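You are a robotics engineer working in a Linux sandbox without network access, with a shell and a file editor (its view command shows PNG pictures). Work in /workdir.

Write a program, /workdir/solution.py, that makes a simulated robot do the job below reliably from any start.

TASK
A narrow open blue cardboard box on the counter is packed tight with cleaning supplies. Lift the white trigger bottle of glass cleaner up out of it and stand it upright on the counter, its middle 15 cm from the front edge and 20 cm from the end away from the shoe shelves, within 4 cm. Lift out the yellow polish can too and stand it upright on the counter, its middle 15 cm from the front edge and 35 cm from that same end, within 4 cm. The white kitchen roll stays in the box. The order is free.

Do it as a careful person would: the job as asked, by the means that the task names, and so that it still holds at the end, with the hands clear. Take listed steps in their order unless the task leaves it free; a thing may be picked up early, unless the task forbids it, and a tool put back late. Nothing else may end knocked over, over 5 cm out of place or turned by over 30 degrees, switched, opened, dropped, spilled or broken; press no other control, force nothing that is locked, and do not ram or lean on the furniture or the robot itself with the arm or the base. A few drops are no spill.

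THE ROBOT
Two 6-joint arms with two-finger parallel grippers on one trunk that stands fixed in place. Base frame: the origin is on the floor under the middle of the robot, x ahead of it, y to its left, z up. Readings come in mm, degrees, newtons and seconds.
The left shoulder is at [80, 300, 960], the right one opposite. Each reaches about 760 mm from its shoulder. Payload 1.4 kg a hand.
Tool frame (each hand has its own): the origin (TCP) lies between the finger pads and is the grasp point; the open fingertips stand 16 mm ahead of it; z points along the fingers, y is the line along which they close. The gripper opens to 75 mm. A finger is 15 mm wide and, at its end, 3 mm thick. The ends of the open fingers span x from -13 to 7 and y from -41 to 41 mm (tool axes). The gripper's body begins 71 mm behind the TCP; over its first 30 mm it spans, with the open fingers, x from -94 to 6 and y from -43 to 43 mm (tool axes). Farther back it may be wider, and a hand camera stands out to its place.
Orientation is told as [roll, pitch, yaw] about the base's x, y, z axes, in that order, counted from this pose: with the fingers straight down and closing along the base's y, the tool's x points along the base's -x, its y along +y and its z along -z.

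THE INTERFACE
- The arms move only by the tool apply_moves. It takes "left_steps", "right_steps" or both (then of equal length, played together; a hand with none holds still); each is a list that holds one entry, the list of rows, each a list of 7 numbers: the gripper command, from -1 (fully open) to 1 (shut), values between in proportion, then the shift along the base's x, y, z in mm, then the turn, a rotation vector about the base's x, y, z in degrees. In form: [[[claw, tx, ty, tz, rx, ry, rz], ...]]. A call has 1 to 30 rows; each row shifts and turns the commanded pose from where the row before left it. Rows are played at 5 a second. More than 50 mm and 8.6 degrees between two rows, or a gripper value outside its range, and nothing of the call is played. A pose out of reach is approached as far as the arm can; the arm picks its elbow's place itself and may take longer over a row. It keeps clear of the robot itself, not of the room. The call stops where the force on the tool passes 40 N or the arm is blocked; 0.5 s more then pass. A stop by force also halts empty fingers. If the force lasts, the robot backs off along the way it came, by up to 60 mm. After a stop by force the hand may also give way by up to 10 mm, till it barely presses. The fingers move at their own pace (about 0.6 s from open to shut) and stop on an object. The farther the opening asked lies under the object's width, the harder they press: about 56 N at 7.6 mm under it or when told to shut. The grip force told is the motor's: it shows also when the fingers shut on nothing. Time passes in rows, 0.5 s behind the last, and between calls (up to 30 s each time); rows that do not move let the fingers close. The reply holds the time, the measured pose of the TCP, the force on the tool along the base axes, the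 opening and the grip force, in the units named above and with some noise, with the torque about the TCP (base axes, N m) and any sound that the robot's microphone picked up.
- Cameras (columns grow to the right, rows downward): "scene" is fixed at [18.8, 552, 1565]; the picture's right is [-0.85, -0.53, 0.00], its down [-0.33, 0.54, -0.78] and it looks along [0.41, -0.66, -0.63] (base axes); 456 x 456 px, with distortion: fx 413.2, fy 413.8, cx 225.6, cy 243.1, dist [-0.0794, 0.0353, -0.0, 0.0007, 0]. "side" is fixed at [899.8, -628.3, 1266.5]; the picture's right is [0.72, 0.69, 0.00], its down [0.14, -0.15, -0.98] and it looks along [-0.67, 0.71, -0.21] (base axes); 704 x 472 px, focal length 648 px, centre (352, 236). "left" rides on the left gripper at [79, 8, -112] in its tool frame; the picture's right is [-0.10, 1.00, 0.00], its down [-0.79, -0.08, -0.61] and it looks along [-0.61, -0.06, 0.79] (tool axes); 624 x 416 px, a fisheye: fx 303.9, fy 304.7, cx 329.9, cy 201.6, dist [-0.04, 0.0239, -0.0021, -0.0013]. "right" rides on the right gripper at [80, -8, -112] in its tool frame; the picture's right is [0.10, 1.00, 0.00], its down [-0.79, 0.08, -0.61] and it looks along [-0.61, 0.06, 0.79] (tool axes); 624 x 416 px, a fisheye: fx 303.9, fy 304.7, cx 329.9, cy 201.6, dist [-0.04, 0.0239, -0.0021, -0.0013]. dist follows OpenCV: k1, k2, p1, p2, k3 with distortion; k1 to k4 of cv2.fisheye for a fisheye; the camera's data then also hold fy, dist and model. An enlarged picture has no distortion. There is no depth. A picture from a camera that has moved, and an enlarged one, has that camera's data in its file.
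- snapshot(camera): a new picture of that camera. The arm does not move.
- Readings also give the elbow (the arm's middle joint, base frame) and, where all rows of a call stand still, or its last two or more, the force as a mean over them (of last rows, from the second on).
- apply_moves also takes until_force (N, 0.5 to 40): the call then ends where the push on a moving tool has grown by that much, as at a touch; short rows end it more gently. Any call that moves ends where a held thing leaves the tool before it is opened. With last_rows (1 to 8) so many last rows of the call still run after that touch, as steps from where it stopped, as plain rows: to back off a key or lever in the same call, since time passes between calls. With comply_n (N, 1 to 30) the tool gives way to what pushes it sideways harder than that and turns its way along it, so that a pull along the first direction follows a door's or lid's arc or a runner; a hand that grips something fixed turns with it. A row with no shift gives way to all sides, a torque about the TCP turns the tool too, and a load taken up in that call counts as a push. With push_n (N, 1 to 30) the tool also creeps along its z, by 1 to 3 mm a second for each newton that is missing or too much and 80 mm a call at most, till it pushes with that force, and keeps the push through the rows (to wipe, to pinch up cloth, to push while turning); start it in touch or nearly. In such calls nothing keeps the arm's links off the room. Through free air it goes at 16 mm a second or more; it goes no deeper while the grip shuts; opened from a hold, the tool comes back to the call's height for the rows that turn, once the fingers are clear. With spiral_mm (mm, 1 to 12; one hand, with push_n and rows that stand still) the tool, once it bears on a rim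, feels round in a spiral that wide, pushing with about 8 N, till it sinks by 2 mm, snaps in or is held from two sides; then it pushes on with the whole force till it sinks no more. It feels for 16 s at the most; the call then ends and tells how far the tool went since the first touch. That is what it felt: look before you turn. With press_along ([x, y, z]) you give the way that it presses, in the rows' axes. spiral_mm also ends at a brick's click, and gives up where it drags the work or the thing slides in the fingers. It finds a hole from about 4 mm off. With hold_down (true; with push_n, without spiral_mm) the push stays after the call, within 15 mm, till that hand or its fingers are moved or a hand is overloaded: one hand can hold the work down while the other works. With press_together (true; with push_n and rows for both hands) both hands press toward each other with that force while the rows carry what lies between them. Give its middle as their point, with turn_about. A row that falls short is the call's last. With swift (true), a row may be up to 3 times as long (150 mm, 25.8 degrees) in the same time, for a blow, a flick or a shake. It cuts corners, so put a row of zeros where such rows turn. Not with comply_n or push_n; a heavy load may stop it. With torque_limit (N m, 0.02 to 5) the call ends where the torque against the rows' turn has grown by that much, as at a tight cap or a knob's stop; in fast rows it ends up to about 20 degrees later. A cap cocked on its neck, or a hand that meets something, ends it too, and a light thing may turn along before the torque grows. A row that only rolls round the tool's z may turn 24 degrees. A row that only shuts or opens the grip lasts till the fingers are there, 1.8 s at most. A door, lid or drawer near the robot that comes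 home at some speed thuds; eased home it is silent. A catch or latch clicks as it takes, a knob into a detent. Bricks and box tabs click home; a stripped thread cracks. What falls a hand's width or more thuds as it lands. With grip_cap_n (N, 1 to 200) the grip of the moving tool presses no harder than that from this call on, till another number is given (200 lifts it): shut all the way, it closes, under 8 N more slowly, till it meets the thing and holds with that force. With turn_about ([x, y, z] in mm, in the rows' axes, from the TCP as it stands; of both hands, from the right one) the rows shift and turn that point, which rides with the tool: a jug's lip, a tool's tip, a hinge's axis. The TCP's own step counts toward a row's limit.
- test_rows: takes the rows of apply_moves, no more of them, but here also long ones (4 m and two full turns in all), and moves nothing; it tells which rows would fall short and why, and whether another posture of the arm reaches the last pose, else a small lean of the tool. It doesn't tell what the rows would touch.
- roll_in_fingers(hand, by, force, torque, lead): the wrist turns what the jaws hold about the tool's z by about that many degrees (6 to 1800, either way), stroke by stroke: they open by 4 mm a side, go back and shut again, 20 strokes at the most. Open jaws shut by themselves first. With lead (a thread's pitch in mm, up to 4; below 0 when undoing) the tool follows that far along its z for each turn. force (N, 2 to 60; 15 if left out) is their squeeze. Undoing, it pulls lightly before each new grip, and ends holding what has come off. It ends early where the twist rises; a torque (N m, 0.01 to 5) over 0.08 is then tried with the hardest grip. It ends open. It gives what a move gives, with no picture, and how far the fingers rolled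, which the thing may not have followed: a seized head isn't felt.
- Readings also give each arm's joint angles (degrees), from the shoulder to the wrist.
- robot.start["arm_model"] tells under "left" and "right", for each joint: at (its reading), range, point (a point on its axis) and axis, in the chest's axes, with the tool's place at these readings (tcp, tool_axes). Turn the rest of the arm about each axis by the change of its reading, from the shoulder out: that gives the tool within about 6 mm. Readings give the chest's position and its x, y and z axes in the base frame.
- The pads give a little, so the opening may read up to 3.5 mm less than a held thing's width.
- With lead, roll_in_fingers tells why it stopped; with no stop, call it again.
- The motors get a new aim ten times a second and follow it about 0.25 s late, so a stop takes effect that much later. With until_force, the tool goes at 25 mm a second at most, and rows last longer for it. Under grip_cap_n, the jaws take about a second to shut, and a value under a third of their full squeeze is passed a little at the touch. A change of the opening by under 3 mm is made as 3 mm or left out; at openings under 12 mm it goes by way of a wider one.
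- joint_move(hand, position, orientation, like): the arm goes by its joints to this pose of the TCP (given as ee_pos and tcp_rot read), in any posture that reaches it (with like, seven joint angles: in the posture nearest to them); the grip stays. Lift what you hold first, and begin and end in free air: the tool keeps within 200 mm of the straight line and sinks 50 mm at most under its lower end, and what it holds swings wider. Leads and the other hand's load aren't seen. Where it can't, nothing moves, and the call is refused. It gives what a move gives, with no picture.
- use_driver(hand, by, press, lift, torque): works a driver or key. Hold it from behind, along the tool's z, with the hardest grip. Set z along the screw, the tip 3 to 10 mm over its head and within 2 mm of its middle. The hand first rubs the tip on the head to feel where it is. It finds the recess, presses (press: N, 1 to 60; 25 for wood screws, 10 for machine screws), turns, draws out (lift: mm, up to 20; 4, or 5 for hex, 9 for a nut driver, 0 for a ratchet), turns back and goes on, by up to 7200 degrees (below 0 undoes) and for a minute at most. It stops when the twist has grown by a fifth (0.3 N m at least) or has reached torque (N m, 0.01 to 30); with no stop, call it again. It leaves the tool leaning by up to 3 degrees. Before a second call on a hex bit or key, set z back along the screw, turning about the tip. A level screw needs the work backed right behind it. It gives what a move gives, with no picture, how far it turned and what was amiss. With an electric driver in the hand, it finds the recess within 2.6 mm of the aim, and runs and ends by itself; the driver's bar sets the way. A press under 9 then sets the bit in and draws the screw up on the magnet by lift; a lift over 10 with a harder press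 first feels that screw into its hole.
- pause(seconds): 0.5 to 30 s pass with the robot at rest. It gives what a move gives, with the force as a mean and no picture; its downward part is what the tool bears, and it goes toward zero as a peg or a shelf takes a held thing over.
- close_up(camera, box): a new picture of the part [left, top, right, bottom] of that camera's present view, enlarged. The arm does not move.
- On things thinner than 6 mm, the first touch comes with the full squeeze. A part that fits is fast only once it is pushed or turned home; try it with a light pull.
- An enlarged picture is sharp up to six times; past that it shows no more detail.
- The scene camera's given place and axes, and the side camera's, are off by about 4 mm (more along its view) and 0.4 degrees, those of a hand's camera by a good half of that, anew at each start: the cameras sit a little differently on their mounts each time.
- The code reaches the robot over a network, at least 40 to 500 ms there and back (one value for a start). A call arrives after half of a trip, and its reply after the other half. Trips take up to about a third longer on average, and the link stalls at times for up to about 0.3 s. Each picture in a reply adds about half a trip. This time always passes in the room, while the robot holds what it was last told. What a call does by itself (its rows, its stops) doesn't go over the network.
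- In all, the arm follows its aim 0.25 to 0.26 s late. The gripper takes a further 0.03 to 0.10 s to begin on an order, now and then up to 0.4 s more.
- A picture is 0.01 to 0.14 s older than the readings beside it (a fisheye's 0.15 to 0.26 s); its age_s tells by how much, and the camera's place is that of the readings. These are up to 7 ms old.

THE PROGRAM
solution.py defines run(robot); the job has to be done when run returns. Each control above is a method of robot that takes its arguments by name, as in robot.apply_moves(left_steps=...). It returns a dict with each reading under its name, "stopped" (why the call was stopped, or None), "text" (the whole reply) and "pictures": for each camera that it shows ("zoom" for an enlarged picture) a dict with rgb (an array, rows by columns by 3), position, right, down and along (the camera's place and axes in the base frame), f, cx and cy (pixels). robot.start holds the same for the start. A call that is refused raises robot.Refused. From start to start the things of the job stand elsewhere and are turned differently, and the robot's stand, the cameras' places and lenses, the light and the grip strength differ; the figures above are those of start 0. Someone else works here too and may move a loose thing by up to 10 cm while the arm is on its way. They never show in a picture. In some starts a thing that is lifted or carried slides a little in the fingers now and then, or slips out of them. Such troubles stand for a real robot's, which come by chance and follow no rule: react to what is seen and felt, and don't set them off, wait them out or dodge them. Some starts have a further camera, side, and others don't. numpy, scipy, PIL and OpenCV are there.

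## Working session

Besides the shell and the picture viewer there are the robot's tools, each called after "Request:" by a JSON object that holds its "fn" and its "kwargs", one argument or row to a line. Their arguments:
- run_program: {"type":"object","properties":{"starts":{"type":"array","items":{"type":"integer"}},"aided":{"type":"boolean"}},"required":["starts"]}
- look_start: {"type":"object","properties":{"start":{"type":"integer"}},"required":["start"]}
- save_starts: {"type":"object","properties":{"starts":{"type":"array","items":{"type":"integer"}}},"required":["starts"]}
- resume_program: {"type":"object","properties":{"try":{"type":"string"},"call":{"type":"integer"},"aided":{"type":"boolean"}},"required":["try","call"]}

Start 0 reads:
t: 0.0
left_ee_pos: [307.5, 301.6, 884.9]
left_tcp_rot: [0.2, -0.5, 0.0]
left_ft_force: [-0.3, -0.6, 0.3]
left_torque: [-0.01, 0.01, 0.0]
left_grip_width: 74.9
left_grasp_force: 0.0
left_joint angles: [-0.2, 7.9, 0.0, 118.2, 53.5, 90.2, -0.2]
left_elbow: [116.0, 300.1, 1221.8]
right_ee_pos: [307.1, -302.7, 884.4]
right_tcp_rot: [-0.4, -0.4, 0.0]
right_ft_force: [0.7, -0.3, 0.2]
right_torque: [-0.02, -0.01, 0.01]
right_grip_width: 74.9
right_grasp_force: 0.0
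right_joint angles: [-0.3, 7.9, 0.0, 118.3, 53.4, 90.4, -0.3]
right_elbow: [116.0, -300.0, 1221.1]
chest position: [0.0, -0.1, 959.9]
chest axes: [[1.0, 0.0, 0.0], [0.0, 1.0, 0.0], [0.0, 0.0, 1.0]]
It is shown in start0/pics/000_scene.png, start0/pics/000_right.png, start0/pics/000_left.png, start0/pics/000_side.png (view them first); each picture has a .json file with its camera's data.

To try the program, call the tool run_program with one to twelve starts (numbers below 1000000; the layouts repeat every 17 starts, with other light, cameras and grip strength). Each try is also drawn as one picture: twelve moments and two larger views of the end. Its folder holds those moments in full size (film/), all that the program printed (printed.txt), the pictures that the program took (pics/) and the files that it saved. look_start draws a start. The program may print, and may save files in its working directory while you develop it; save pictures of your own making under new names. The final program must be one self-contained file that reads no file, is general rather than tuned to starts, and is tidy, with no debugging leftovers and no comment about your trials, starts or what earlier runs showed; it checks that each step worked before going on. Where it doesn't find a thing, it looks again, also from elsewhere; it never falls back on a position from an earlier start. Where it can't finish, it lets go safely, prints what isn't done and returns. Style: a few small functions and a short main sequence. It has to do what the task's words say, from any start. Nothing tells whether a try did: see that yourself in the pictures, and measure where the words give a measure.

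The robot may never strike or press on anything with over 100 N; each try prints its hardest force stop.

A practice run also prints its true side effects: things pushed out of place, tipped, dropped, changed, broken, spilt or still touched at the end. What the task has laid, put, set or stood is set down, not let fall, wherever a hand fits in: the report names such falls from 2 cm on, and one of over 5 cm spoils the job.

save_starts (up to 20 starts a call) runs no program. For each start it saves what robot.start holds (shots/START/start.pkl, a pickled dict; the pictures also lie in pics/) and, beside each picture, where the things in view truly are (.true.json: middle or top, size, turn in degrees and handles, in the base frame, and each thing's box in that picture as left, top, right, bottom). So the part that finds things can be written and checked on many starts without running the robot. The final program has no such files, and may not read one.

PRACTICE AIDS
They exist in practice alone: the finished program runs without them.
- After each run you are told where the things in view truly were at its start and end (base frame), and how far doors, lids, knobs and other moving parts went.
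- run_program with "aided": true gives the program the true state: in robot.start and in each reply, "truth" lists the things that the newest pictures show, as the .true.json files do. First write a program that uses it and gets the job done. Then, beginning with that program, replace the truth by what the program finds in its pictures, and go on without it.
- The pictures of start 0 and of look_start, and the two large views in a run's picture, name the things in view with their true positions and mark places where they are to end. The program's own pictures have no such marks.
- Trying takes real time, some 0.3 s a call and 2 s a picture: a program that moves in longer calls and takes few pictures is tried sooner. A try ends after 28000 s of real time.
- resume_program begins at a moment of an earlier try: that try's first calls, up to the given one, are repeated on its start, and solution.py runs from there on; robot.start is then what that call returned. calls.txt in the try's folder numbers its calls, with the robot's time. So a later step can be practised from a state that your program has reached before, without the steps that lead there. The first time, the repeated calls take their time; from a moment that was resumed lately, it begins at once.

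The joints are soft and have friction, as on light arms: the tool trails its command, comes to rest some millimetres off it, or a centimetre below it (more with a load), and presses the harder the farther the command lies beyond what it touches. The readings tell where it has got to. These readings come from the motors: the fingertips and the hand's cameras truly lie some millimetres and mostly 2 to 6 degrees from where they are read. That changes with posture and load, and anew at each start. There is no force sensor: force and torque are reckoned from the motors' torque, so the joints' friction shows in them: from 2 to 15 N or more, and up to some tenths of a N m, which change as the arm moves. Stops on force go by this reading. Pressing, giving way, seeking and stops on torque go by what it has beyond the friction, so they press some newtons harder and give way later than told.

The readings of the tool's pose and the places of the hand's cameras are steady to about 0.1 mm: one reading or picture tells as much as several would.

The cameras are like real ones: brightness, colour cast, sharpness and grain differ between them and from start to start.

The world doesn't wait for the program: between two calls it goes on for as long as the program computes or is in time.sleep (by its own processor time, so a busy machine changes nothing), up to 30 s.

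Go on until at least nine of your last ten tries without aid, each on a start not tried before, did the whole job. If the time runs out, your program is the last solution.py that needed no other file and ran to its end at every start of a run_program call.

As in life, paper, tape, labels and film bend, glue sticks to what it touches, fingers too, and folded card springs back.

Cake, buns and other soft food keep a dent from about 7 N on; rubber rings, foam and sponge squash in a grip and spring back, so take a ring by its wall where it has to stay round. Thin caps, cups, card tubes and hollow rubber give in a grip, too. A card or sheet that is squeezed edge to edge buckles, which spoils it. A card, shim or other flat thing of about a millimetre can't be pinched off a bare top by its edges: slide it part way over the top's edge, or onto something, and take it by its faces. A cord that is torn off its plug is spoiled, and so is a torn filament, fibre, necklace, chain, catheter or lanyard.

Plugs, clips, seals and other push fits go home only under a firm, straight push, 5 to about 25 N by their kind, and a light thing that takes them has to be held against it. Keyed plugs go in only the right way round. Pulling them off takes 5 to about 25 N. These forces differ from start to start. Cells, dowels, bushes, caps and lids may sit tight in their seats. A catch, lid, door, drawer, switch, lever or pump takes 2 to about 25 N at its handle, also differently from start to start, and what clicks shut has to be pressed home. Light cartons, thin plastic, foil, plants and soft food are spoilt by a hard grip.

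```bash
cd /workdir; ls -laR . | head -50; for f in start0/pics/*.json; do echo $f; cat $f; echo; done; nproc; free -g; python3 -c "import cv2, scipy, numpy, sys; print(cv2.__version__, scipy.__version__, numpy.__version__, sys.version)"
```

```text
.:
total 16
drwxr-xr-x  4 agent agent 4096 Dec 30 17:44 .
drwxr-xr-x 22 root  root  4096 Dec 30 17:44 ..
drwxr-xr-x  2 agent agent 4096 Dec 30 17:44 pics
drwxr-xr-x  3 agent agent 4096 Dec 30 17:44 start0

./pics:
total 8
drwxr-xr-x 2 agent agent 4096 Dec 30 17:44 .
drwxr-xr-x 4 agent agent 4096 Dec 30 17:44 ..

./start0:
total 12
drwxr-xr-x 3 agent agent 4096 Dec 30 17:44 .
drwxr-xr-x 4 agent agent 4096 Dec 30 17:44 ..
drwxr-xr-x 2 agent agent 4096 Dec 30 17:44 pics

./start0/pics:
total 1552
drwxr-xr-x 2 agent agent   4096 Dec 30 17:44 .
drwxr-xr-x 3 agent agent   4096 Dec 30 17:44 ..
-rw-r--r-- 1 agent agent    272 Jan  1  1970 000_left.json
-rw-r--r-- 1 agent agent 366108 Jan  1  1970 000_left.png
-rw-r--r-- 1 agent agent    272 Jan  1  1970 000_right.json
-rw-r--r-- 1 agent agent 352012 Jan  1  1970 000_right.png
-rw-r--r-- 1 agent agent    272 Jan  1  1970 000_scene.json
-rw-r--r-- 1 agent agent 321971 Jan  1  1970 000_scene.png
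-rw-r--r-- 1 agent agent    194 Jan  1  1970 000_side.json
-rw-r--r-- 1 agent agent 516329 Jan  1  1970 000_side.png
start0/pics/000_left.json
{"position": [226.9, 309.3, 996.5], "right": [0.0969, 0.9952, 0.0054], "down": [0.7827, -0.0795, 0.6173], "along": [0.6149, -0.0556, -0.7867], "f": 303.9, "cx": 329.9, "cy": 201.6, "fy": 304.7, "dist": [-0.04, 0.0239, -0.0021, -0.0013], "model": "fisheye", "age_s": 0.171}
start0/pics/000_right.json
{"position": [227.7, -309.6, 995.7], "right": [-0.0986, 0.9951, -0.008], "down": [0.7835, 0.0827, 0.6159], "along": [0.6136, 0.0545, -0.7878], "f": 303.9, "cx": 329.9, "cy": 201.6, "fy": 304.7, "dist": [-0.04, 0.0239, -0.0021, -0.0013], "model": "fisheye", "age_s": 0.235}
start0/pics/000_scene.json
{"position": [18.8, 552.0, 1565.0], "right": [-0.8503, -0.5263, 0.0], "down": [-0.3314, 0.5355, -0.7768], "along": [0.4088, -0.6605, -0.6298], "f": 413.2, "cx": 225.6, "cy": 243.1, "fy": 413.8, "dist": [-0.0794, 0.0353, -0.0, 0.0007, 0], "model": "radial", "age_s": 0.026}
start0/pics/000_side.json
{"position": [899.8, -628.3, 1266.5], "right": [0.7242, 0.6896, 0.0], "down": [0.142, -0.1492, -0.9786], "along": [-0.6748, 0.7087, -0.206], "f": 648.4, "cx": 352.0, "cy": 236.0, "age_s": 0.035}
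2
               total        used        free      shared  buff/cache   available
Mem:               3           0           3           0           0           3
Swap:              0           0           0
4.12.0 1.16.1 2.3.5 3.13.15 (main, Aug  5 2026, 12:25:43) [GCC 15.3.0]
```

View /workdir/start0/pics/000_scene.png

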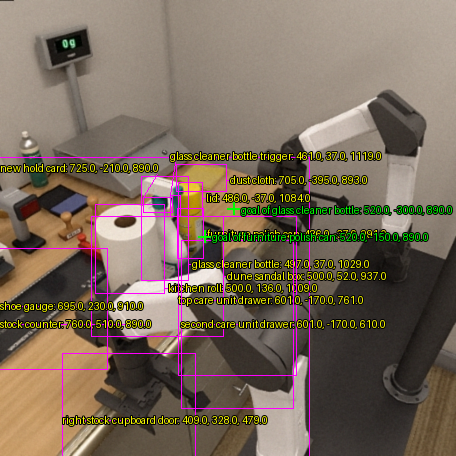

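View /workdir/start0/pics/000_side.png

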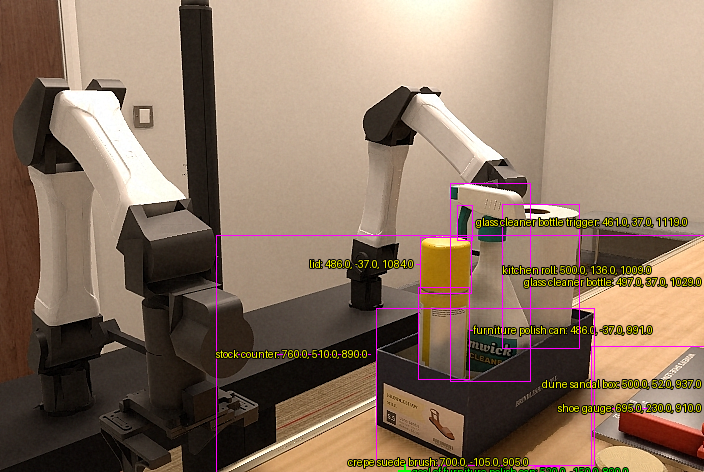

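View /workdir/start0/pics/000_left.png

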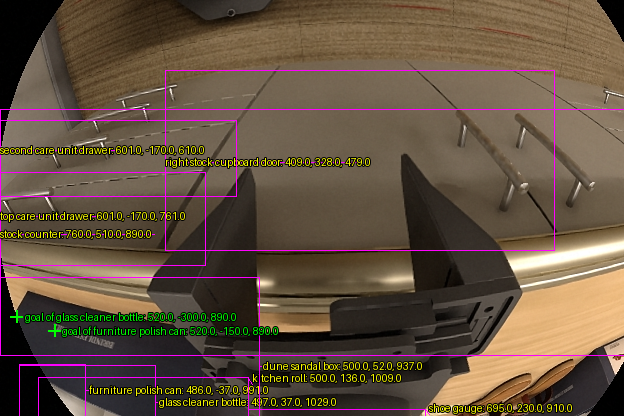

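View /workdir/start0/pics/000_right.png

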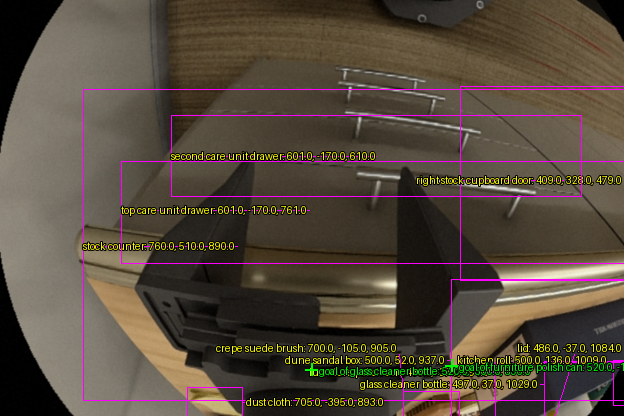

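Request:
{"fn": "save_starts", "kwargs": {
  "starts": [0,1,2,3,4,5,6,7,8,9,10,11,12,13,14,15,16]
}}

```text
shots/0: start.pkl, pics/000_scene.true.json, pics/000_right.true.json, pics/000_left.true.json, pics/000_side.true.json
shots/1: start.pkl, pics/000_scene.true.json, pics/000_right.true.json, pics/000_left.true.json, pics/000_side.true.json
shots/2: start.pkl, pics/000_scene.true.json, pics/000_right.true.json, pics/000_left.true.json, pics/000_side.true.json
shots/3: start.pkl, pics/000_scene.true.json, pics/000_right.true.json, pics/000_left.true.json, pics/000_side.true.json
shots/4: start.pkl, pics/000_scene.true.json, pics/000_right.true.json, pics/000_left.true.json, pics/000_side.true.json
shots/5: start.pkl, pics/000_scene.true.json, pics/000_right.true.json, pics/000_left.true.json, pics/000_side.true.json
shots/6: start.pkl, pics/000_scene.true.json, pics/000_right.true.json, pics/000_left.true.json, pics/000_side.true.json
shots/7: start.pkl, pics/000_scene.true.json, pics/000_right.true.json, pics/000_left.true.json, pics/000_side.true.json
shots/8: start.pkl, pics/000_scene.true.json, pics/000_right.true.json, pics/000_left.true.json, pics/000_side.true.json
shots/9: start.pkl, pics/000_scene.true.json, pics/000_right.true.json, pics/000_left.true.json, pics/000_side.true.json
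shots/10: start.pkl, pics/000_scene.true.json, pics/000_right.true.json, pics/000_left.true.json, pics/000_side.true.json
shots/11: start.pkl, pics/000_scene.true.json, pics/000_right.true.json, pics/000_left.true.json, pics/000_side.true.json
shots/12: start.pkl, pics/000_scene.true.json, pics/000_right.true.json, pics/000_left.true.json, pics/000_side.true.json
shots/13: start.pkl, pics/000_scene.true.json, pics/000_right.true.json, pics/000_left.true.json, pics/000_side.true.json
shots/14: start.pkl, pics/000_scene.true.json, pics/000_right.true.json, pics/000_left.true.json, pics/000_side.true.json
shots/15: start.pkl, pics/000_scene.true.json, pics/000_right.true.json, pics/000_left.true.json, pics/000_side.true.json
shots/16: start.pkl, pics/000_scene.true.json, pics/000_right.true.json, pics/000_left.true.json, pics/000_side.true.json
```

```bash
cd /workdir; ls -R shots | head -40; cat shots/0/pics/*scene.true.json
```

```text
shots:
0
1
10
11
12
13
14
15
16
2
3
4
5
6
7
8
9

shots/0:
pics
start.pkl

shots/0/pics:
000_left.json
000_left.png
000_left.true.json
000_right.json
000_right.png
000_right.true.json
000_scene.json
000_scene.png
000_scene.true.json
000_side.json
000_side.png
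000_side.true.json

shots/1:
pics
start.pkl
{"time_s": 0.0, "things": [{"name": "glass cleaner bottle", "centre": [497.0, 37.0, 1029.0], "size": [111.0, 58.0, 270.0], "yaw": 0.0, "tilt": 0, "foot_top_z": [894.0, 1164.0], "box": [141, 176, 188, 280]}, {"name": "stock counter", "top": [760.0, 510.0, 890.0], "size": [1940.0, 740.0], "yaw": -90.0, "box": [-20, 157, 309, 489]}, {"name": "furniture polish can", "centre": [486.0, -37.0, 991.0], "size": [57.0, 57.0, 195.0], "yaw": 172.0, "tilt": 0, "foot_top_z": [894.0, 1089.0], "box": [177, 208, 203, 258]}, {"name": "kitchen roll", "centre": [500.0, 136.0, 1009.0], "size": [112.0, 112.0, 230.0], "yaw": -90.0, "tilt": 0, "foot_top_z": [894.0, 1124.0], "box": [95, 204, 164, 293]}, {"name": "dune sandal box", "centre": [500.0, 52.0, 937.0], "size": [126.0, 300.0, 95.0], "yaw": 0.0, "tilt": 0, "foot_top_z": [890.0, 985.0], "box": [91, 216, 223, 336]}, {"name": "top care unit drawer", "centre": [601.0, -170.0, 761.0], "handles": [[362.0, -170.0, 779.0]], "moves": "slides", "axis": [-1.0, 0.0, 0.0], "now": 0.0, "shut_open": [0.0, 465.0], "box": [178, 216, 296, 375]}, {"name": "lid", "centre": [486.0, -37.0, 1084.0], "size": [57.0, 57.0, 52.0], "yaw": 172.0, "tilt": 0, "foot_top_z": [1058.0, 1110.0], "box": [178, 182, 202, 216]}, {"name": "glass cleaner bottle trigger", "centre": [461.0, 37.0, 1119.0], "handles": [[454.0, 37.0, 1114.0]], "moves": "turns", "axis": [0.0, -1.0, 0.0], "pivot": [465.0, 37.0, 1142.0], "now": -0.0, "shut_open": [0.0, 20.0], "box": [170, 195, 180, 216]}, {"name": "shoe gauge", "centre": [695.0, 230.0, 910.0], "size": [360.0, 125.0, 40.0], "yaw": -90.0, "tilt": 0, "foot_top_z": [890.0, 930.0], "box": [-20, 248, 107, 369]}, {"name": "dust cloth", "centre": [705.0, -395.0, 893.0], "corners": [[771.0, -449.0, 892.0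], [759.0, -330.0, 891.0], [639.0, -341.0, 891.0], [653.0, -460.0, 891.0]], "top_z": 910.0, "own_corners": [[639.0, -341.0, 891.0], [638.0, -346.0, 893.0], [641.0, -346.0, 894.0], [645.0, -341.0, 896.0]], "lies_open": 0.27, "box": [176, 164, 226, 191]}, {"name": "right stock cupboard door", "centre": [409.0, 328.0, 479.0], "handles": [[362.0, 464.0, 733.0]], "moves": "turns", "axis": [0.0, 0.0, 1.0], "pivot": [400.0, 147.0, 478.0], "now": 0.0, "shut_open": [0.0, 108.0], "box": [62, 353, 195, 489]}, {"name": "second care unit drawer", "centre": [601.0, -170.0, 610.0], "handles": [[362.0, -170.0, 628.0]], "moves": "slides", "axis": [-1.0, 0.0, 0.0], "now": 0.0, "shut_open": [0.0, 465.0], "box": [181, 240, 293, 408]}, {"name": "new hold card", "centre": [725.0, -210.0, 890.0], "size": [102.0, 76.0, 0.0], "yaw": -86.0, "tilt": 0, "foot_top_z": [890.0, 890.0], "box": [143, 197, 172, 212]}, {"name": "crepe suede brush", "centre": [700.0, -105.0, 905.0], "size": [120.0, 34.0, 30.0], "yaw": -6.0, "tilt": 0, "foot_top_z": [890.0, 920.0]}]}
```

```bash
cd /workdir; cat > /tmp/a.py <<'E'
import json,glob,pickle
for s in range(17):
    T={}
    for f in glob.glob(f'shots/{s}/pics/*.true.json'):
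        for t in json.load(open(f))['things']: T[t['name']]=t
    print('---',s, [f.split('_')[-1] for f in glob.glob(f'shots/{s}/pics/*.png')])
    for n,t in T.items():
        if any(k in n for k in ['glass','can','roll','box','counter','lid']):
            print('  ',n,t.get('centre',t.get('top')),t.get('size'),t.get('yaw'),t.get('foot_top_z'),t.get('pivot',''))
    print('   other:',[(n,t.get('centre')) for n,t in T.items() if not any(k in n for k in ['glass','can','roll','box','counter','lid','drawer','door'])])
d=pickle.load(open('shots/0/start.pkl','rb'))
for k,v in d.items():
    if k!='pictures': print(k,v)
print({k:{a:b for a,b in v.items() if a!='rgb'} for k,v in d['pictures'].items()})
E
python3 /tmp/a.py
```

```text
--- 0 ['scene.png', 'left.png', 'right.png', 'side.png']
   glass cleaner bottle [497.0, 37.0, 1029.0] [111.0, 58.0, 270.0] 0.0 [894.0, 1164.0] 
   stock counter [760.0, 510.0, 890.0] [1940.0, 740.0] -90.0 None 
   furniture polish can [486.0, -37.0, 991.0] [57.0, 57.0, 195.0] 172.0 [894.0, 1089.0] 
   kitchen roll [500.0, 136.0, 1009.0] [112.0, 112.0, 230.0] -90.0 [894.0, 1124.0] 
   dune sandal box [500.0, 52.0, 937.0] [126.0, 300.0, 95.0] 0.0 [890.0, 985.0] 
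   lid [486.0, -37.0, 1084.0] [57.0, 57.0, 52.0] 172.0 [1058.0, 1110.0] 
   glass cleaner bottle trigger [461.0, 37.0, 1119.0] None None None [465.0, 37.0, 1142.0]
   other: [('shoe gauge', [695.0, 230.0, 910.0]), ('dust cloth', [705.0, -395.0, 893.0]), ('new hold card', [725.0, -210.0, 890.0]), ('crepe suede brush', [700.0, -105.0, 905.0])]
--- 1 ['scene.png', 'left.png', 'right.png', 'side.png']
   glass cleaner bottle [497.0, 142.0, 1029.0] [111.0, 58.0, 270.0] 0.0 [894.0, 1164.0] 
   stock counter [760.0, 510.0, 890.0] [1940.0, 740.0] -90.0 None 
   furniture polish can [493.0, 39.0, 991.0] [57.0, 57.0, 195.0] 120.0 [894.0, 1089.0] 
   kitchen roll [500.0, 241.0, 1009.0] [112.0, 112.0, 230.0] -90.0 [894.0, 1124.0] 
   dune sandal box [500.0, 157.0, 937.0] [126.0, 300.0, 95.0] 0.0 [890.0, 985.0] 
   glass cleaner bottle trigger [461.0, 142.0, 1119.0] None None None [465.0, 142.0, 1142.0]
   lid [493.0, 39.0, 1084.0] [57.0, 57.0, 52.0] 120.0 [1058.0, 1110.0] 
   other: [('shoe gauge', [695.0, 230.0, 910.0]), ('dust cloth', [705.0, -395.0, 893.0]), ('new hold card', [725.0, -210.0, 890.0]), ('crepe suede brush', [700.0, -105.0, 905.0])]
--- 2 ['scene.png', 'left.png', 'right.png', 'side.png']
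   glass cleaner bottle [497.0, 171.0, 1029.0] [111.0, 58.0, 270.0] 0.0 [894.0, 1164.0] 
   stock counter [760.0, 560.0, 890.0] [1940.0, 740.0] -90.0 None 
   furniture polish can [483.0, 93.0, 991.0] [57.0, 57.0, 195.0] 22.0 [894.0, 1089.0] 
   kitchen roll [500.0, 270.0, 1009.0] [112.0, 112.0, 230.0] -90.0 [894.0, 1124.0] 
   dune sandal box [500.0, 186.0, 937.0] [126.0, 300.0, 95.0] 0.0 [890.0, 985.0] 
   glass cleaner bottle trigger [461.0, 171.0, 1119.0] None None None [465.0, 171.0, 1142.0]
   lid [483.0, 93.0, 1084.0] [57.0, 57.0, 52.0] 22.0 [1058.0, 1110.0] 
   other: [('dust cloth', [705.0, -345.0, 893.0]), ('shoe gauge', [695.0, 280.0, 910.0]), ('new hold card', [725.0, -160.0, 890.0])]
--- 3 ['scene.png', 'left.png', 'right.png', 'side.png']
   glass cleaner bottle [497.0, 159.0, 1029.0] [111.0, 58.0, 270.0] 0.0 [894.0, 1164.0] 
   stock counter [760.0, 510.0, 890.0] [1940.0, 740.0] -90.0 None 
   furniture polish can [472.0, 59.0, 991.0] [57.0, 57.0, 195.0] -128.0 [894.0, 1089.0] 
   kitchen roll [500.0, 258.0, 1009.0] [112.0, 112.0, 230.0] -90.0 [894.0, 1124.0] 
   dune sandal box [500.0, 174.0, 937.0] [126.0, 300.0, 95.0] 0.0 [890.0, 985.0] 
   glass cleaner bottle trigger [461.0, 159.0, 1119.0] None None None [465.0, 159.0, 1142.0]
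   lid [472.0, 59.0, 1084.0] [57.0, 57.0, 52.0] -128.0 [1058.0, 1110.0] 
   other: [('dust cloth', [705.0, -395.0, 893.0]), ('shoe gauge', [695.0, 230.0, 910.0]), ('new hold card', [725.0, -210.0, 890.0]), ('crepe suede brush', [700.0, -105.0, 905.0])]
--- 4 ['scene.png', 'left.png', 'right.png', 'side.png']
   glass cleaner bottle [448.0, 251.0, 1029.0] [111.0, 58.0, 270.0] 0.0 [894.0, 1164.0] 
   stock counter [710.0, 560.0, 890.0] [1940.0, 740.0] -90.0 None 
   furniture polish can [461.0, 171.0, 991.0] [57.0, 57.0, 195.0] -28.0 [894.0, 1089.0] 
   kitchen roll [450.0, 350.0, 1009.0] [112.0, 112.0, 230.0] -90.0 [894.0, 1124.0] 
   glass cleaner bottle trigger [411.0, 251.0, 1119.0] None None None [415.0, 251.0, 1142.0]
   dune sandal box [450.0, 266.0, 937.0] [126.0, 300.0, 95.0] 0.0 [890.0, 985.0] 
   lid [461.0, 171.0, 1084.0] [57.0, 57.0, 52.0] -28.0 [1058.0, 1110.0] 
   other: [('dust cloth', [655.0, -345.0, 893.0]), ('new hold card', [675.0, -160.0, 890.0]), ('crepe suede brush', [650.0, -55.0, 905.0])]
--- 5 ['scene.png', 'left.png', 'right.png', 'side.png']
   glass cleaner bottle [498.0, 320.0, 1029.0] [111.0, 58.0, 270.0] 0.0 [894.0, 1164.0] 
   stock counter [760.0, 560.0, 890.0] [1940.0, 740.0] -90.0 None 
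   furniture polish can [517.0, 223.0, 991.0] [57.0, 57.0, 195.0] -84.0 [894.0, 1089.0] 
   kitchen roll [500.0, 419.0, 1009.0] [112.0, 112.0, 230.0] -90.0 [894.0, 1124.0] 
   dune sandal box [500.0, 335.0, 937.0] [126.0, 300.0, 95.0] 0.0 [890.0, 985.0] 
   glass cleaner bottle trigger [461.0, 320.0, 1119.0] None None None [465.0, 320.0, 1142.0]
   lid [517.0, 223.0, 1084.0] [57.0, 57.0, 52.0] -84.0 [1058.0, 1110.0] 
   gauge slider [715.0, 122.0, 915.0] None None None 
   other: [('shoe gauge', [695.0, 280.0, 910.0]), ('dust cloth', [705.0, -345.0, 893.0]), ('new hold card', [725.0, -160.0, 890.0])]
--- 6 ['scene.png', 'left.png', 'right.png', 'side.png']
   glass cleaner bottle [498.0, 264.0, 1029.0] [111.0, 58.0, 270.0] 0.0 [894.0, 1164.0] 
   stock counter [760.0, 510.0, 890.0] [1940.0, 740.0] -90.0 None 
   furniture polish can [526.0, 171.0, 991.0] [57.0, 57.0, 195.0] 157.0 [894.0, 1089.0] 
   kitchen roll [500.0, 363.0, 1009.0] [112.0, 112.0, 230.0] -90.0 [894.0, 1124.0] 
   dune sandal box [500.0, 279.0, 937.0] [126.0, 300.0, 95.0] 0.0 [890.0, 985.0] 
   glass cleaner bottle trigger [461.0, 264.0, 1119.0] None None None [465.0, 264.0, 1142.0]
   lid [526.0, 171.0, 1084.0] [57.0, 57.0, 52.0] 157.0 [1058.0, 1110.0] 
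   other: [('shoe gauge', [695.0, 230.0, 910.0]), ('dust cloth', [705.0, -395.0, 893.0]), ('new hold card', [725.0, -210.0, 890.0]), ('crepe suede brush', [700.0, -105.0, 905.0])]
--- 7 ['scene.png', 'left.png', 'right.png', 'side.png']
   glass cleaner bottle [498.0, 257.0, 1029.0] [111.0, 58.0, 270.0] 0.0 [894.0, 1164.0] 
   stock counter [760.0, 560.0, 890.0] [1940.0, 740.0] -90.0 None 
   furniture polish can [519.0, 180.0, 991.0] [57.0, 57.0, 195.0] 108.0 [894.0, 1089.0] 
   kitchen roll [500.0, 356.0, 1009.0] [112.0, 112.0, 230.0] -90.0 [894.0, 1124.0] 
   dune sandal box [500.0, 272.0, 937.0] [126.0, 300.0, 95.0] 0.0 [890.0, 985.0] 
   glass cleaner bottle trigger [461.0, 257.0, 1119.0] None None None [465.0, 257.0, 1142.0]
   lid [519.0, 180.0, 1084.0] [57.0, 57.0, 52.0] 108.0 [1058.0, 1110.0] 
   gauge slider [715.0, 122.0, 915.0] None None None 
   other: [('dust cloth', [705.0, -345.0, 893.0]), ('shoe gauge', [695.0, 280.0, 910.0]), ('new hold card', [725.0, -160.0, 890.0])]
--- 8 ['scene.png', 'left.png', 'right.png', 'side.png']
   glass cleaner bottle [562.0, 235.0, 1029.0] [111.0, 58.0, 270.0] 0.0 [894.0, 1164.0] 
   stock counter [860.0, 660.0, 890.0] [1940.0, 740.0] -90.0 None 
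   furniture polish can [583.0, 136.0, 991.0] [57.0, 57.0, 195.0] 159.0 [894.0, 1089.0] 
   kitchen roll [564.0, 334.0, 1009.0] [112.0, 112.0, 230.0] -90.0 [894.0, 1124.0] 
   dune sandal box [564.0, 250.0, 937.0] [126.0, 300.0, 95.0] 0.0 [890.0, 985.0] 
   glass cleaner bottle trigger [525.0, 235.0, 1119.0] None None None [529.0, 235.0, 1142.0]
   lid [583.0, 136.0, 1084.0] [57.0, 57.0, 52.0] 159.0 [1058.0, 1110.0] 
   other: [('dust cloth', [805.0, -245.0, 893.0])]
--- 9 ['scene.png', 'left.png', 'right.png', 'side.png']
   glass cleaner bottle [438.0, 185.0, 1029.0] [111.0, 58.0, 270.0] 0.0 [894.0, 1164.0] 
   stock counter [760.0, 610.0, 890.0] [1940.0, 740.0] -90.0 None 
   furniture polish can [428.0, 98.0, 991.0] [57.0, 57.0, 195.0] 112.0 [894.0, 1089.0] 
   kitchen roll [440.0, 284.0, 1009.0] [112.0, 112.0, 230.0] -90.0 [894.0, 1124.0] 
   glass cleaner bottle trigger [401.0, 185.0, 1119.0] None None None [405.0, 185.0, 1142.0]
   dune sandal box [440.0, 200.0, 937.0] [126.0, 300.0, 95.0] 0.0 [890.0, 985.0] 
   lid [428.0, 98.0, 1084.0] [57.0, 57.0, 52.0] 112.0 [1058.0, 1110.0] 
   other: [('dust cloth', [705.0, -295.0, 893.0])]
--- 10 ['scene.png', 'left.png', 'right.png', 'side.png']
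   glass cleaner bottle [597.0, 182.0, 1029.0] [111.0, 58.0, 270.0] 0.0 [894.0, 1164.0] 
   stock counter [860.0, 560.0, 890.0] [1940.0, 740.0] -90.0 None 
   furniture polish can [571.0, 98.0, 991.0] [57.0, 57.0, 195.0] -50.0 [894.0, 1089.0] 
   kitchen roll [596.0, 286.0, 1009.0] [112.0, 112.0, 230.0] 6.0 [894.0, 1124.0] 
   dune sandal box [598.0, 199.0, 937.0] [126.0, 300.0, 95.0] 0.0 [890.0, 985.0] 
   glass cleaner bottle trigger [561.0, 182.0, 1119.0] None None None [565.0, 182.0, 1142.0]
   lid [571.0, 98.0, 1084.0] [57.0, 57.0, 52.0] -50.0 [1058.0, 1110.0] 
   other: [('dust cloth', [805.0, -345.0, 893.0]), ('new hold card', [825.0, -160.0, 890.0])]
--- 11 ['scene.png', 'left.png', 'right.png', 'side.png']
   glass cleaner bottle [597.0, 182.0, 1029.0] [111.0, 58.0, 270.0] 0.0 [894.0, 1164.0] 
   stock counter [860.0, 560.0, 890.0] [1940.0, 740.0] -90.0 None 
   furniture polish can [579.0, 81.0, 991.0] [57.0, 57.0, 195.0] -1.0 [894.0, 1089.0] 
   kitchen roll [600.0, 281.0, 1009.0] [112.0, 112.0, 230.0] -90.0 [894.0, 1124.0] 
   dune sandal box [600.0, 197.0, 937.0] [126.0, 300.0, 95.0] 0.0 [890.0, 985.0] 
   glass cleaner bottle trigger [561.0, 182.0, 1119.0] None None None [565.0, 182.0, 1142.0]
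   lid [579.0, 81.0, 1084.0] [57.0, 57.0, 52.0] -1.0 [1058.0, 1110.0] 
   other: [('shoe gauge', [795.0, 280.0, 910.0]), ('dust cloth', [805.0, -345.0, 893.0]), ('new hold card', [825.0, -160.0, 890.0])]
--- 12 ['scene.png', 'left.png', 'right.png', 'side.png']
   glass cleaner bottle [598.0, 257.0, 1029.0] [111.0, 58.0, 270.0] 0.0 [894.0, 1164.0] 
   stock counter [860.0, 560.0, 890.0] [1940.0, 740.0] -90.0 None 
   furniture polish can [625.0, 178.0, 991.0] [57.0, 57.0, 195.0] 156.0 [894.0, 1089.0] 
   kitchen roll [600.0, 356.0, 1009.0] [112.0, 112.0, 230.0] -90.0 [894.0, 1124.0] 
   dune sandal box [600.0, 272.0, 937.0] [126.0, 300.0, 95.0] 0.0 [890.0, 985.0] 
   glass cleaner bottle trigger [561.0, 257.0, 1119.0] None None None [565.0, 257.0, 1142.0]
   lid [625.0, 178.0, 1084.0] [57.0, 57.0, 52.0] 156.0 [1058.0, 1110.0] 
   other: [('shoe gauge', [795.0, 280.0, 910.0]), ('dust cloth', [805.0, -345.0, 893.0])]
--- 13 ['scene.png', 'left.png', 'right.png', 'side.png']
   glass cleaner bottle [447.0, 252.0, 1029.0] [111.0, 58.0, 270.0] 0.0 [894.0, 1164.0] 
   stock counter [710.0, 510.0, 890.0] [1940.0, 740.0] -90.0 None 
   furniture polish can [428.0, 160.0, 991.0] [57.0, 57.0, 195.0] -59.0 [894.0, 1089.0] 
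   kitchen roll [450.0, 351.0, 1009.0] [112.0, 112.0, 230.0] -90.0 [894.0, 1124.0] 
   glass cleaner bottle trigger [411.0, 252.0, 1119.0] None None None [415.0, 252.0, 1142.0]
   dune sandal box [450.0, 267.0, 937.0] [126.0, 300.0, 95.0] 0.0 [890.0, 985.0] 
   lid [428.0, 160.0, 1084.0] [57.0, 57.0, 52.0] -59.0 [1058.0, 1110.0] 
   other: [('new hold card', [675.0, -210.0, 890.0]), ('crepe suede brush', [650.0, -105.0, 905.0]), ('dust cloth', [655.0, -395.0, 893.0]), ('foam applicator', [650.0, -15.0, 903.0])]
--- 14 ['scene.png', 'left.png', 'right.png', 'side.png']
   glass cleaner bottle [542.0, 235.0, 1029.0] [111.0, 58.0, 270.0] 0.0 [894.0, 1164.0] 
   stock counter [760.0, 660.0, 890.0] [1940.0, 740.0] -90.0 None 
   furniture polish can [548.0, 144.0, 991.0] [57.0, 57.0, 195.0] -114.0 [894.0, 1089.0] 
   kitchen roll [545.0, 334.0, 1009.0] [112.0, 112.0, 230.0] -90.0 [894.0, 1124.0] 
   dune sandal box [545.0, 250.0, 937.0] [126.0, 300.0, 95.0] 0.0 [890.0, 985.0] 
   glass cleaner bottle trigger [506.0, 235.0, 1119.0] None None None [510.0, 235.0, 1142.0]
   lid [548.0, 144.0, 1084.0] [57.0, 57.0, 52.0] -114.0 [1058.0, 1110.0] 
   gauge slider [715.0, 222.0, 915.0] None None None 
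   other: [('dust cloth', [705.0, -245.0, 893.0]), ('shoe gauge', [695.0, 380.0, 910.0]), ('foam applicator', [700.0, 135.0, 903.0])]
--- 15 ['scene.png', 'left.png', 'right.png', 'side.png']
   glass cleaner bottle [448.0, 156.0, 1029.0] [111.0, 58.0, 270.0] 0.0 [894.0, 1164.0] 
   furniture polish can [463.0, 64.0, 991.0] [57.0, 57.0, 195.0] 125.0 [894.0, 1089.0] 
   kitchen roll [450.0, 255.0, 1009.0] [112.0, 112.0, 230.0] -90.0 [894.0, 1124.0] 
   glass cleaner bottle trigger [411.0, 156.0, 1119.0] None None None [415.0, 156.0, 1142.0]
   dune sandal box [450.0, 171.0, 937.0] [126.0, 300.0, 95.0] 0.0 [890.0, 985.0] 
   lid [463.0, 64.0, 1084.0] [57.0, 57.0, 52.0] 125.0 [1058.0, 1110.0] 
   other: [('dust cloth', [655.0, -295.0, 893.0]), ('new hold card', [675.0, -110.0, 890.0]), ('crepe suede brush', [650.0, -5.0, 905.0]), ('shoe gauge', [645.0, 330.0, 910.0])]
--- 16 ['scene.png', 'left.png', 'right.png', 'side.png']
   glass cleaner bottle [498.0, 255.0, 1029.0] [111.0, 58.0, 270.0] 0.0 [894.0, 1164.0] 
   stock counter [760.0, 560.0, 890.0] [1940.0, 740.0] -90.0 None 
   furniture polish can [513.0, 164.0, 991.0] [57.0, 57.0, 195.0] 32.0 [894.0, 1089.0] 
   kitchen roll [500.0, 354.0, 1009.0] [112.0, 112.0, 230.0] -90.0 [894.0, 1124.0] 
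   dune sandal box [500.0, 270.0, 937.0] [126.0, 300.0, 95.0] 0.0 [890.0, 985.0] 
   glass cleaner bottle trigger [461.0, 255.0, 1119.0] None None None [465.0, 255.0, 1142.0]
   lid [513.0, 164.0, 1084.0] [57.0, 57.0, 52.0] 32.0 [1058.0, 1110.0] 
   gauge slider [715.0, 122.0, 915.0] None None None 
   other: [('dust cloth', [705.0, -345.0, 893.0]), ('shoe gauge', [695.0, 280.0, 910.0]), ('new hold card', [725.0, -160.0, 890.0])]
stopped None
text t: 0.0
left_ee_pos: [307.5, 301.6, 884.9]
left_tcp_rot: [0.2, -0.5, 0.0]
left_ft_force: [-0.3, -0.6, 0.3]
left_torque: [-0.01, 0.01, 0.0]
left_grip_width: 74.9
left_grasp_force: 0.0
left_joint angles: [-0.2, 7.9, 0.0, 118.2, 53.5, 90.2, -0.2]
left_elbow: [116.0, 300.1, 1221.8]
right_ee_pos: [307.1, -302.7, 884.4]
right_tcp_rot: [-0.4, -0.4, 0.0]
right_ft_force: [0.7, -0.3, 0.2]
right_torque: [-0.02, -0.01, 0.01]
right_grip_width: 74.9
right_grasp_force: 0.0
right_joint angles: [-0.3, 7.9, 0.0, 118.3, 53.4, 90.4, -0.3]
right_elbow: [116.0, -300.0, 1221.1]
chest position: [0.0, -0.1, 959.9]
chest axes: [[1.0, 0.0, 0.0], [0.0, 1.0, 0.0], [0.0, 0.0, 1.0]]
t 0.0
left_ee_pos [307.5, 301.6, 884.9]
left_tcp_rot [0.2, -0.5, 0.0]
left_ft_force [-0.3, -0.6, 0.3]
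left_torque [-0.01, 0.01, 0.0]
left_grip_width 74.9
left_grasp_force 0.0
left_joint angles [-0.2, 7.9, 0.0, 118.2, 53.5, 90.2, -0.2]
left_elbow [116.0, 300.1, 1221.8]
right_ee_pos [307.1, -302.7, 884.4]
right_tcp_rot [-0.4, -0.4, 0.0]
right_ft_force [0.7, -0.3, 0.2]
right_torque [-0.02, -0.01, 0.01]
right_grip_width 74.9
right_grasp_force 0.0
right_joint angles [-0.3, 7.9, 0.0, 118.3, 53.4, 90.4, -0.3]
right_elbow [116.0, -300.0, 1221.1]
chest position [0.0, -0.1, 959.9]
chest axes [[1.0, 0.0, 0.0], [0.0, 1.0, 0.0], [0.0, 0.0, 1.0]]
arm_model {'left': {'at': [-0.19, 7.87, 0.0, 118.2, 53.46, 90.22, -0.19], 'range': [[-148.0, 173.0], [-88.0, 118.0], [0.0, 0.0], [2.0, 175.0], [-88.0, 88.0], [2.0, 178.0], [-118.0, 118.0]], 'point': [[60.0, 300.0, -40.9], [80.0, 300.0, 0.0], [80.0, 300.0, 0.0], [116.1, 300.2, 261.5], [349.5, 300.9, 165.8], [389.6, 301.1, 92.1], [350.4, 301.1, 56.5]], 'axis': [[0.0, 0.0, -1.0], [-0.0033, 1.0, 0.0], [0.0, 0.0, 0.0], [-0.0033, 1.0, 0.0], [-0.0033, 1.0, 0.0], [1.0, 0.0033, 0.0084], [-0.0083, -0.0039, 1.0]], 'slides': [False, False, False, False, False, False, False], 'tcp': [307.5, 301.6, -74.9], 'tool_axes': [[-1.0, 0.0, -0.0083], [-0.0001, 1.0, 0.0039], [0.0083, 0.0039, -1.0]]}, 'right': {'at': [-0.28, 7.94, 0.0, 118.27, 53.38, 90.44, -0.33], 'range': [[-148.0, 173.0], [-88.0, 118.0], [0.0, 0.0], [2.0, 175.0], [-88.0, 88.0], [2.0, 178.0], [-118.0, 118.0]], 'point': [[60.0, -300.0, -40.9], [80.0, -300.1, 0.0], [80.0, -300.1, 0.0], [116.5, -300.3, 261.5], [349.6, -301.4, 165.2], [389.6, -301.6, 91.4], [350.4, -301.7, 55.9]], 'axis': [[0.0, 0.0, 1.0], [0.0049, 1.0, 0.0], [0.0, 0.0, 0.0], [0.0049, 1.0, 0.0], [0.0049, 1.0, 0.0], [-1.0, 0.0049, -0.0072], [0.0071, -0.0077, -0.9999]], 'slides': [False, False, False, False, False, False, False], 'tcp':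 [307.3, -302.7, -75.4], 'tool_axes': [[-1.0, -0.0008, -0.0071], [-0.0008, 1.0, -0.0077], [0.0071, -0.0077, -0.9999]]}}
{'scene': {'position': array([  18.8,  552. , 1565. ]), 'right': array([-0.8503, -0.5263,  0.    ]), 'down': array([-0.3314,  0.5355, -0.7768]), 'along': array([ 0.4088, -0.6605, -0.6298]), 'f': 413.2, 'cx': 225.6, 'cy': 243.1, 'fy': 413.8, 'dist': array([-0.0794,  0.0353, -0.    ,  0.0007,  0.    ]), 'model': 'radial', 'age_s': 0.026}, 'right': {'position': array([ 227.7, -309.6,  995.7]), 'right': array([-0.0986,  0.9951, -0.008 ]), 'down': array([0.7835, 0.0827, 0.6159]), 'along': array([ 0.6136,  0.0545, -0.7878]), 'f': 303.9, 'cx': 329.9, 'cy': 201.6, 'fy': 304.7, 'dist': array([-0.04  ,  0.0239, -0.0021, -0.0013]), 'model': 'fisheye', 'age_s': 0.235}, 'left': {'position': array([226.9, 309.3, 996.5]), 'right': array([0.0969, 0.9952, 0.0054]), 'down': array([ 0.7827, -0.0795,  0.6173]), 'along': array([ 0.6149, -0.0556, -0.7867]), 'f': 303.9, 'cx': 329.9, 'cy': 201.6, 'fy': 304.7, 'dist': array([-0.04  ,  0.0239, -0.0021, -0.0013]), 'model': 'fisheye', 'age_s': 0.171}, 'side': {'position': array([ 899.8, -628.3, 1266.5]), 'right': array([0.7242, 0.6896, 0.    ]), 'down': array([ 0.142 , -0.1492, -0.9786]), 'along': array([-0.6748,  0.7087, -0.206 ]), 'f': 648.4, 'cx': 352.0, 'cy': 236.0, 'age_s': 0.035}}
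```

```bash
cd /workdir; mkdir -p my; cat > /tmp/a.py <<'E'
import pickle,cv2,numpy as np
for cam,cols,sc in [('scene',6,0.75),('side',4,0.7),('right',4,0.75)]:
    ims=[]
    for s in range(17):
        d=pickle.load(open(f'shots/{s}/start.pkl','rb'))
        p=d['pictures'][cam]
        if cam!='right': print(s,cam,p['position'],p['along'],p['f'],p['cx'],p['cy'],p.get('dist'),p['rgb'].shape)
        else: print(s,d['left_ee_pos'],d['right_ee_pos'],d['right_tcp_rot'],d['chest position'],p['f'],p['cx'],p['cy'],p['dist'])
        im=cv2.resize(p['rgb'][:,:,::-1],None,fx=sc,fy=sc,interpolation=cv2.INTER_AREA).copy()
        cv2.putText(im,str(s),(5,20),0,0.7,(0,255,0),2)
        ims.append(im)
    while len(ims)%cols: ims.append(ims[0]*0)
    cv2.imwrite(f'my/all_{cam}.png',np.vstack([np.hstack(ims[i:i+cols]) for i in range(0,len(ims),cols)]))
E
python3 /tmp/a.py
```

```text
0 scene [  18.8  552.  1565. ] [ 0.4088 -0.6605 -0.6298] 413.2 225.6 243.1 [-0.0794  0.0353 -0.      0.0007  0.    ] (456, 456, 3)
1 scene [ 611.2 -574.4 1640.7] [-0.3078  0.6226 -0.7194] 505.6 225.6 243.1 [-0.0794  0.0353 -0.      0.0007  0.    ] (456, 456, 3)
2 scene [  19.6  521.7 1678.2] [ 0.4089 -0.5428 -0.7336] 402.0 225.6 243.1 [-0.0794  0.0353 -0.      0.0007  0.    ] (456, 456, 3)
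3 scene [1028.   380.  1538.4] [-0.7408 -0.4605 -0.4891] 456.1 225.6 243.1 [-0.0794  0.0353 -0.      0.0007  0.    ] (456, 456, 3)
4 scene [ 230.9 -479.1 1756.3] [ 0.1824  0.5695 -0.8015] 442.6 225.6 243.1 [-0.0794  0.0353 -0.      0.0007  0.    ] (456, 456, 3)
5 scene [ 785.4 -276.  1812.5] [-0.4646  0.3108 -0.8292] 378.6 225.6 243.1 [-0.0794  0.0353 -0.      0.0007  0.    ] (456, 456, 3)
6 scene [-123.6  442.1 1653.1] [ 0.6461 -0.4731 -0.5989] 382.7 225.6 243.1 [-0.0794  0.0353 -0.      0.0007  0.    ] (456, 456, 3)
7 scene [-286.7  750.  1793.7] [ 0.5725 -0.5731 -0.5863] 586.5 225.6 243.1 [-0.0794  0.0353 -0.      0.0007  0.    ] (456, 456, 3)
8 scene [ 632.6 -438.6 1762.7] [-0.2102  0.5668 -0.7966] 577.6 225.6 243.1 [-0.0794  0.0353 -0.      0.0007  0.    ] (456, 456, 3)
9 scene [  83.2 -445.9 1738.7] [ 0.3401  0.491  -0.802 ] 451.6 225.6 243.1 [-0.0794  0.0353 -0.      0.0007  0.    ] (456, 456, 3)
10 scene [  19.3  395.2 1673.7] [ 0.6134 -0.4658 -0.6378] 434.8 225.6 243.1 [-0.0794  0.0353 -0.      0.0007  0.    ] (456, 456, 3)
11 scene [ 221.2 -414.1 1741.7] [ 0.3583  0.447  -0.8196] 432.6 225.6 243.1 [-0.0794  0.0353 -0.      0.0007  0.    ] (456, 456, 3)
12 scene [ 400.  -562.4 1689.3] [ 0.167   0.7024 -0.6919] 527.6 225.6 243.1 [-0.0794  0.0353 -0.      0.0007  0.    ] (456, 456, 3)
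13 scene [ -61.5 -662.1 2020.2] [ 0.3579  0.5373 -0.7637] 586.5 225.6 243.1 [-0.0794  0.0353 -0.      0.0007  0.    ] (456, 456, 3)
14 scene [-144.6  767.3 1872.5] [ 0.4695 -0.5722 -0.6724] 586.5 225.6 243.1 [-0.0794  0.0353 -0.      0.0007  0.    ] (456, 456, 3)
15 scene [ -98.3  675.  2047.8] [ 0.3335 -0.4953 -0.8021] 564.5 225.6 243.1 [-0.0794  0.0353 -0.      0.0007  0.    ] (456, 456, 3)
16 scene [ 211.1 -602.9 1609.7] [ 0.261   0.6816 -0.6836] 408.0 225.6 243.1 [-0.0794  0.0353 -0.      0.0007  0.    ] (456, 456, 3)
0 side [ 899.8 -628.3 1266.5] [-0.6748  0.7087 -0.206 ] 648.4 352.0 236.0 None (472, 704, 3)
1 side [1007.2  962.7 1363.3] [-0.5146 -0.8347 -0.1961] 648.4 352.0 236.0 None (472, 704, 3)
2 side [ 870.7 -654.3 1225.9] [-0.6263  0.7694 -0.1255] 648.4 352.0 236.0 None (472, 704, 3)
3 side [ 942.  -575.4 1342.9] [-0.7001  0.6296 -0.3367] 648.4 352.0 236.0 None (472, 704, 3)
4 side [1007.1 -438.2 1383.1] [-0.791   0.4929 -0.3624] 648.4 352.0 236.0 None (472, 704, 3)
5 side [ 996.8 -575.  1256.1] [-0.7269  0.6483 -0.2268] 648.4 352.0 236.0 None (472, 704, 3)
6 side [ 963.  -632.8 1247.6] [-0.7016  0.6803 -0.212 ] 648.4 352.0 236.0 None (472, 704, 3)
7 side [-823.4 1711.  1532.2] [ 0.5788 -0.7851 -0.2205] 648.4 352.0 236.0 None (472, 704, 3)
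8 side [1051.4 1060.8 1344.4] [-0.5079 -0.8292 -0.2333] 648.4 352.0 236.0 None (472, 704, 3)
9 side [ 963.9 -533.3 1248.6] [-0.7501  0.6205 -0.2289] 648.4 352.0 236.0 None (472, 704, 3)
10 side [ 993.4 -613.4 1260.1] [-0.6485  0.7187 -0.2507] 648.4 352.0 236.0 None (472, 704, 3)
11 side [1139.  -471.  1278.9] [-0.7988  0.5473 -0.2498] 648.4 352.0 236.0 None (472, 704, 3)
12 side [1151.9  586.1 1337. ] [-0.7692 -0.589  -0.2478] 648.4 352.0 236.0 None (472, 704, 3)
13 side [ 869.  -609.6 1386.2] [-0.6651  0.6566 -0.3556] 648.4 352.0 236.0 None (472, 704, 3)
14 side [ 865.1  720.1 1426.9] [-0.5256 -0.7736 -0.3539] 648.4 352.0 236.0 None (472, 704, 3)
15 side [ 824.6 -597.6 1216.3] [-0.5805  0.8069 -0.1097] 648.4 352.0 236.0 None (472, 704, 3)
16 side [ 973.9 -570.9 1268.2] [-0.7172  0.6511 -0.2485] 648.4 352.0 236.0 None (472, 704, 3)
0 [307.5, 301.6, 884.9] [307.1, -302.7, 884.4] [-0.4, -0.4, 0.0] [0.0, -0.1, 959.9] 303.9 329.9 201.6 [-0.04    0.0239 -0.0021 -0.0013]
1 [306.1, 302.3, 885.3] [306.7, -300.7, 884.6] [0.1, -0.3, 0.0] [-0.1, 0.0, 960.0] 303.9 329.9 201.6 [-0.04    0.0239 -0.0021 -0.0013]
2 [292.2, 378.1, 884.6] [306.6, -298.3, 884.4] [0.2, -0.3, 0.5] [0.1, 0.2, 959.9] 303.9 329.9 201.6 [-0.04    0.0239 -0.0021 -0.0013]
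3 [292.6, 378.1, 884.9] [306.6, -302.4, 884.7] [-0.4, -0.3, -0.1] [0.1, -0.0, 960.1] 303.9 329.9 201.6 [-0.04    0.0239 -0.0021 -0.0013]
4 [237.0, 463.2, 1034.6] [300.7, -244.5, 884.4] [0.3, -0.5, -0.3] [-0.1, 0.0, 960.0] 303.9 329.9 201.6 [-0.04    0.0239 -0.0021 -0.0013]
5 [305.9, 298.2, 884.6] [306.2, -300.3, 884.3] [0.5, -0.2, 0.0] [-0.1, -0.1, 960.1] 303.9 329.9 201.6 [-0.04    0.0239 -0.0021 -0.0013]
6 [306.9, 297.4, 889.6] [303.4, -300.2, 884.4] [-0.4, 0.5, 0.5] [0.1, 0.1, 960.1] 303.9 329.9 201.6 [-0.04    0.0239 -0.0021 -0.0013]
7 [297.7, 246.5, 886.4] [306.5, -300.0, 884.5] [0.5, -0.2, 0.0] [0.1, -0.0, 960.0] 303.9 329.9 201.6 [-0.04    0.0239 -0.0021 -0.0013]
8 [305.9, 302.4, 886.1] [394.2, -298.6, 885.3] [0.4, 0.7, 0.4] [0.1, 0.0, 960.1] 303.9 329.9 201.6 [-0.04    0.0239 -0.0021 -0.0013]
9 [245.0, 467.1, 1034.4] [307.0, -302.0, 884.4] [-0.2, -0.4, 0.0] [-0.1, 0.2, 959.9] 303.9 329.9 201.6 [-0.04    0.0239 -0.0021 -0.0013]
10 [306.5, 302.1, 886.4] [399.5, -299.9, 885.7] [-0.3, -0.7, 0.6] [-0.0, 0.0, 960.0] 303.9 329.9 201.6 [-0.04    0.0239 -0.0021 -0.0013]
11 [397.4, 300.4, 884.7] [397.3, -297.3, 884.3] [0.4, -0.1, 0.5] [0.1, 0.0, 960.1] 303.9 329.9 201.6 [-0.04    0.0239 -0.0021 -0.0013]
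12 [397.2, 301.5, 885.6] [398.0, -302.0, 884.5] [-0.3, -0.2, 0.2] [-0.2, -0.0, 960.1] 303.9 329.9 201.6 [-0.04    0.0239 -0.0021 -0.0013]
13 [238.1, 461.3, 1034.1] [300.8, -244.0, 884.6] [0.4, -0.5, -0.1] [-0.0, -0.0, 959.9] 303.9 329.9 201.6 [-0.04    0.0239 -0.0021 -0.0013]
14 [307.1, 297.8, 884.6] [302.7, -299.1, 884.3] [0.4, 0.7, 0.3] [0.1, 0.1, 960.0] 303.9 329.9 201.6 [-0.04    0.0239 -0.0021 -0.0013]
15 [236.4, 463.3, 1034.8] [299.4, -244.3, 884.4] [0.4, -0.1, 0.0] [0.0, 0.1, 960.1] 303.9 329.9 201.6 [-0.04    0.0239 -0.0021 -0.0013]
16 [301.6, 245.6, 884.4] [307.1, -298.7, 884.2] [0.4, -0.3, 0.4] [-0.1, -0.1, 960.0] 303.9 329.9 201.6 [-0.04    0.0239 -0.0021 -0.0013]
```

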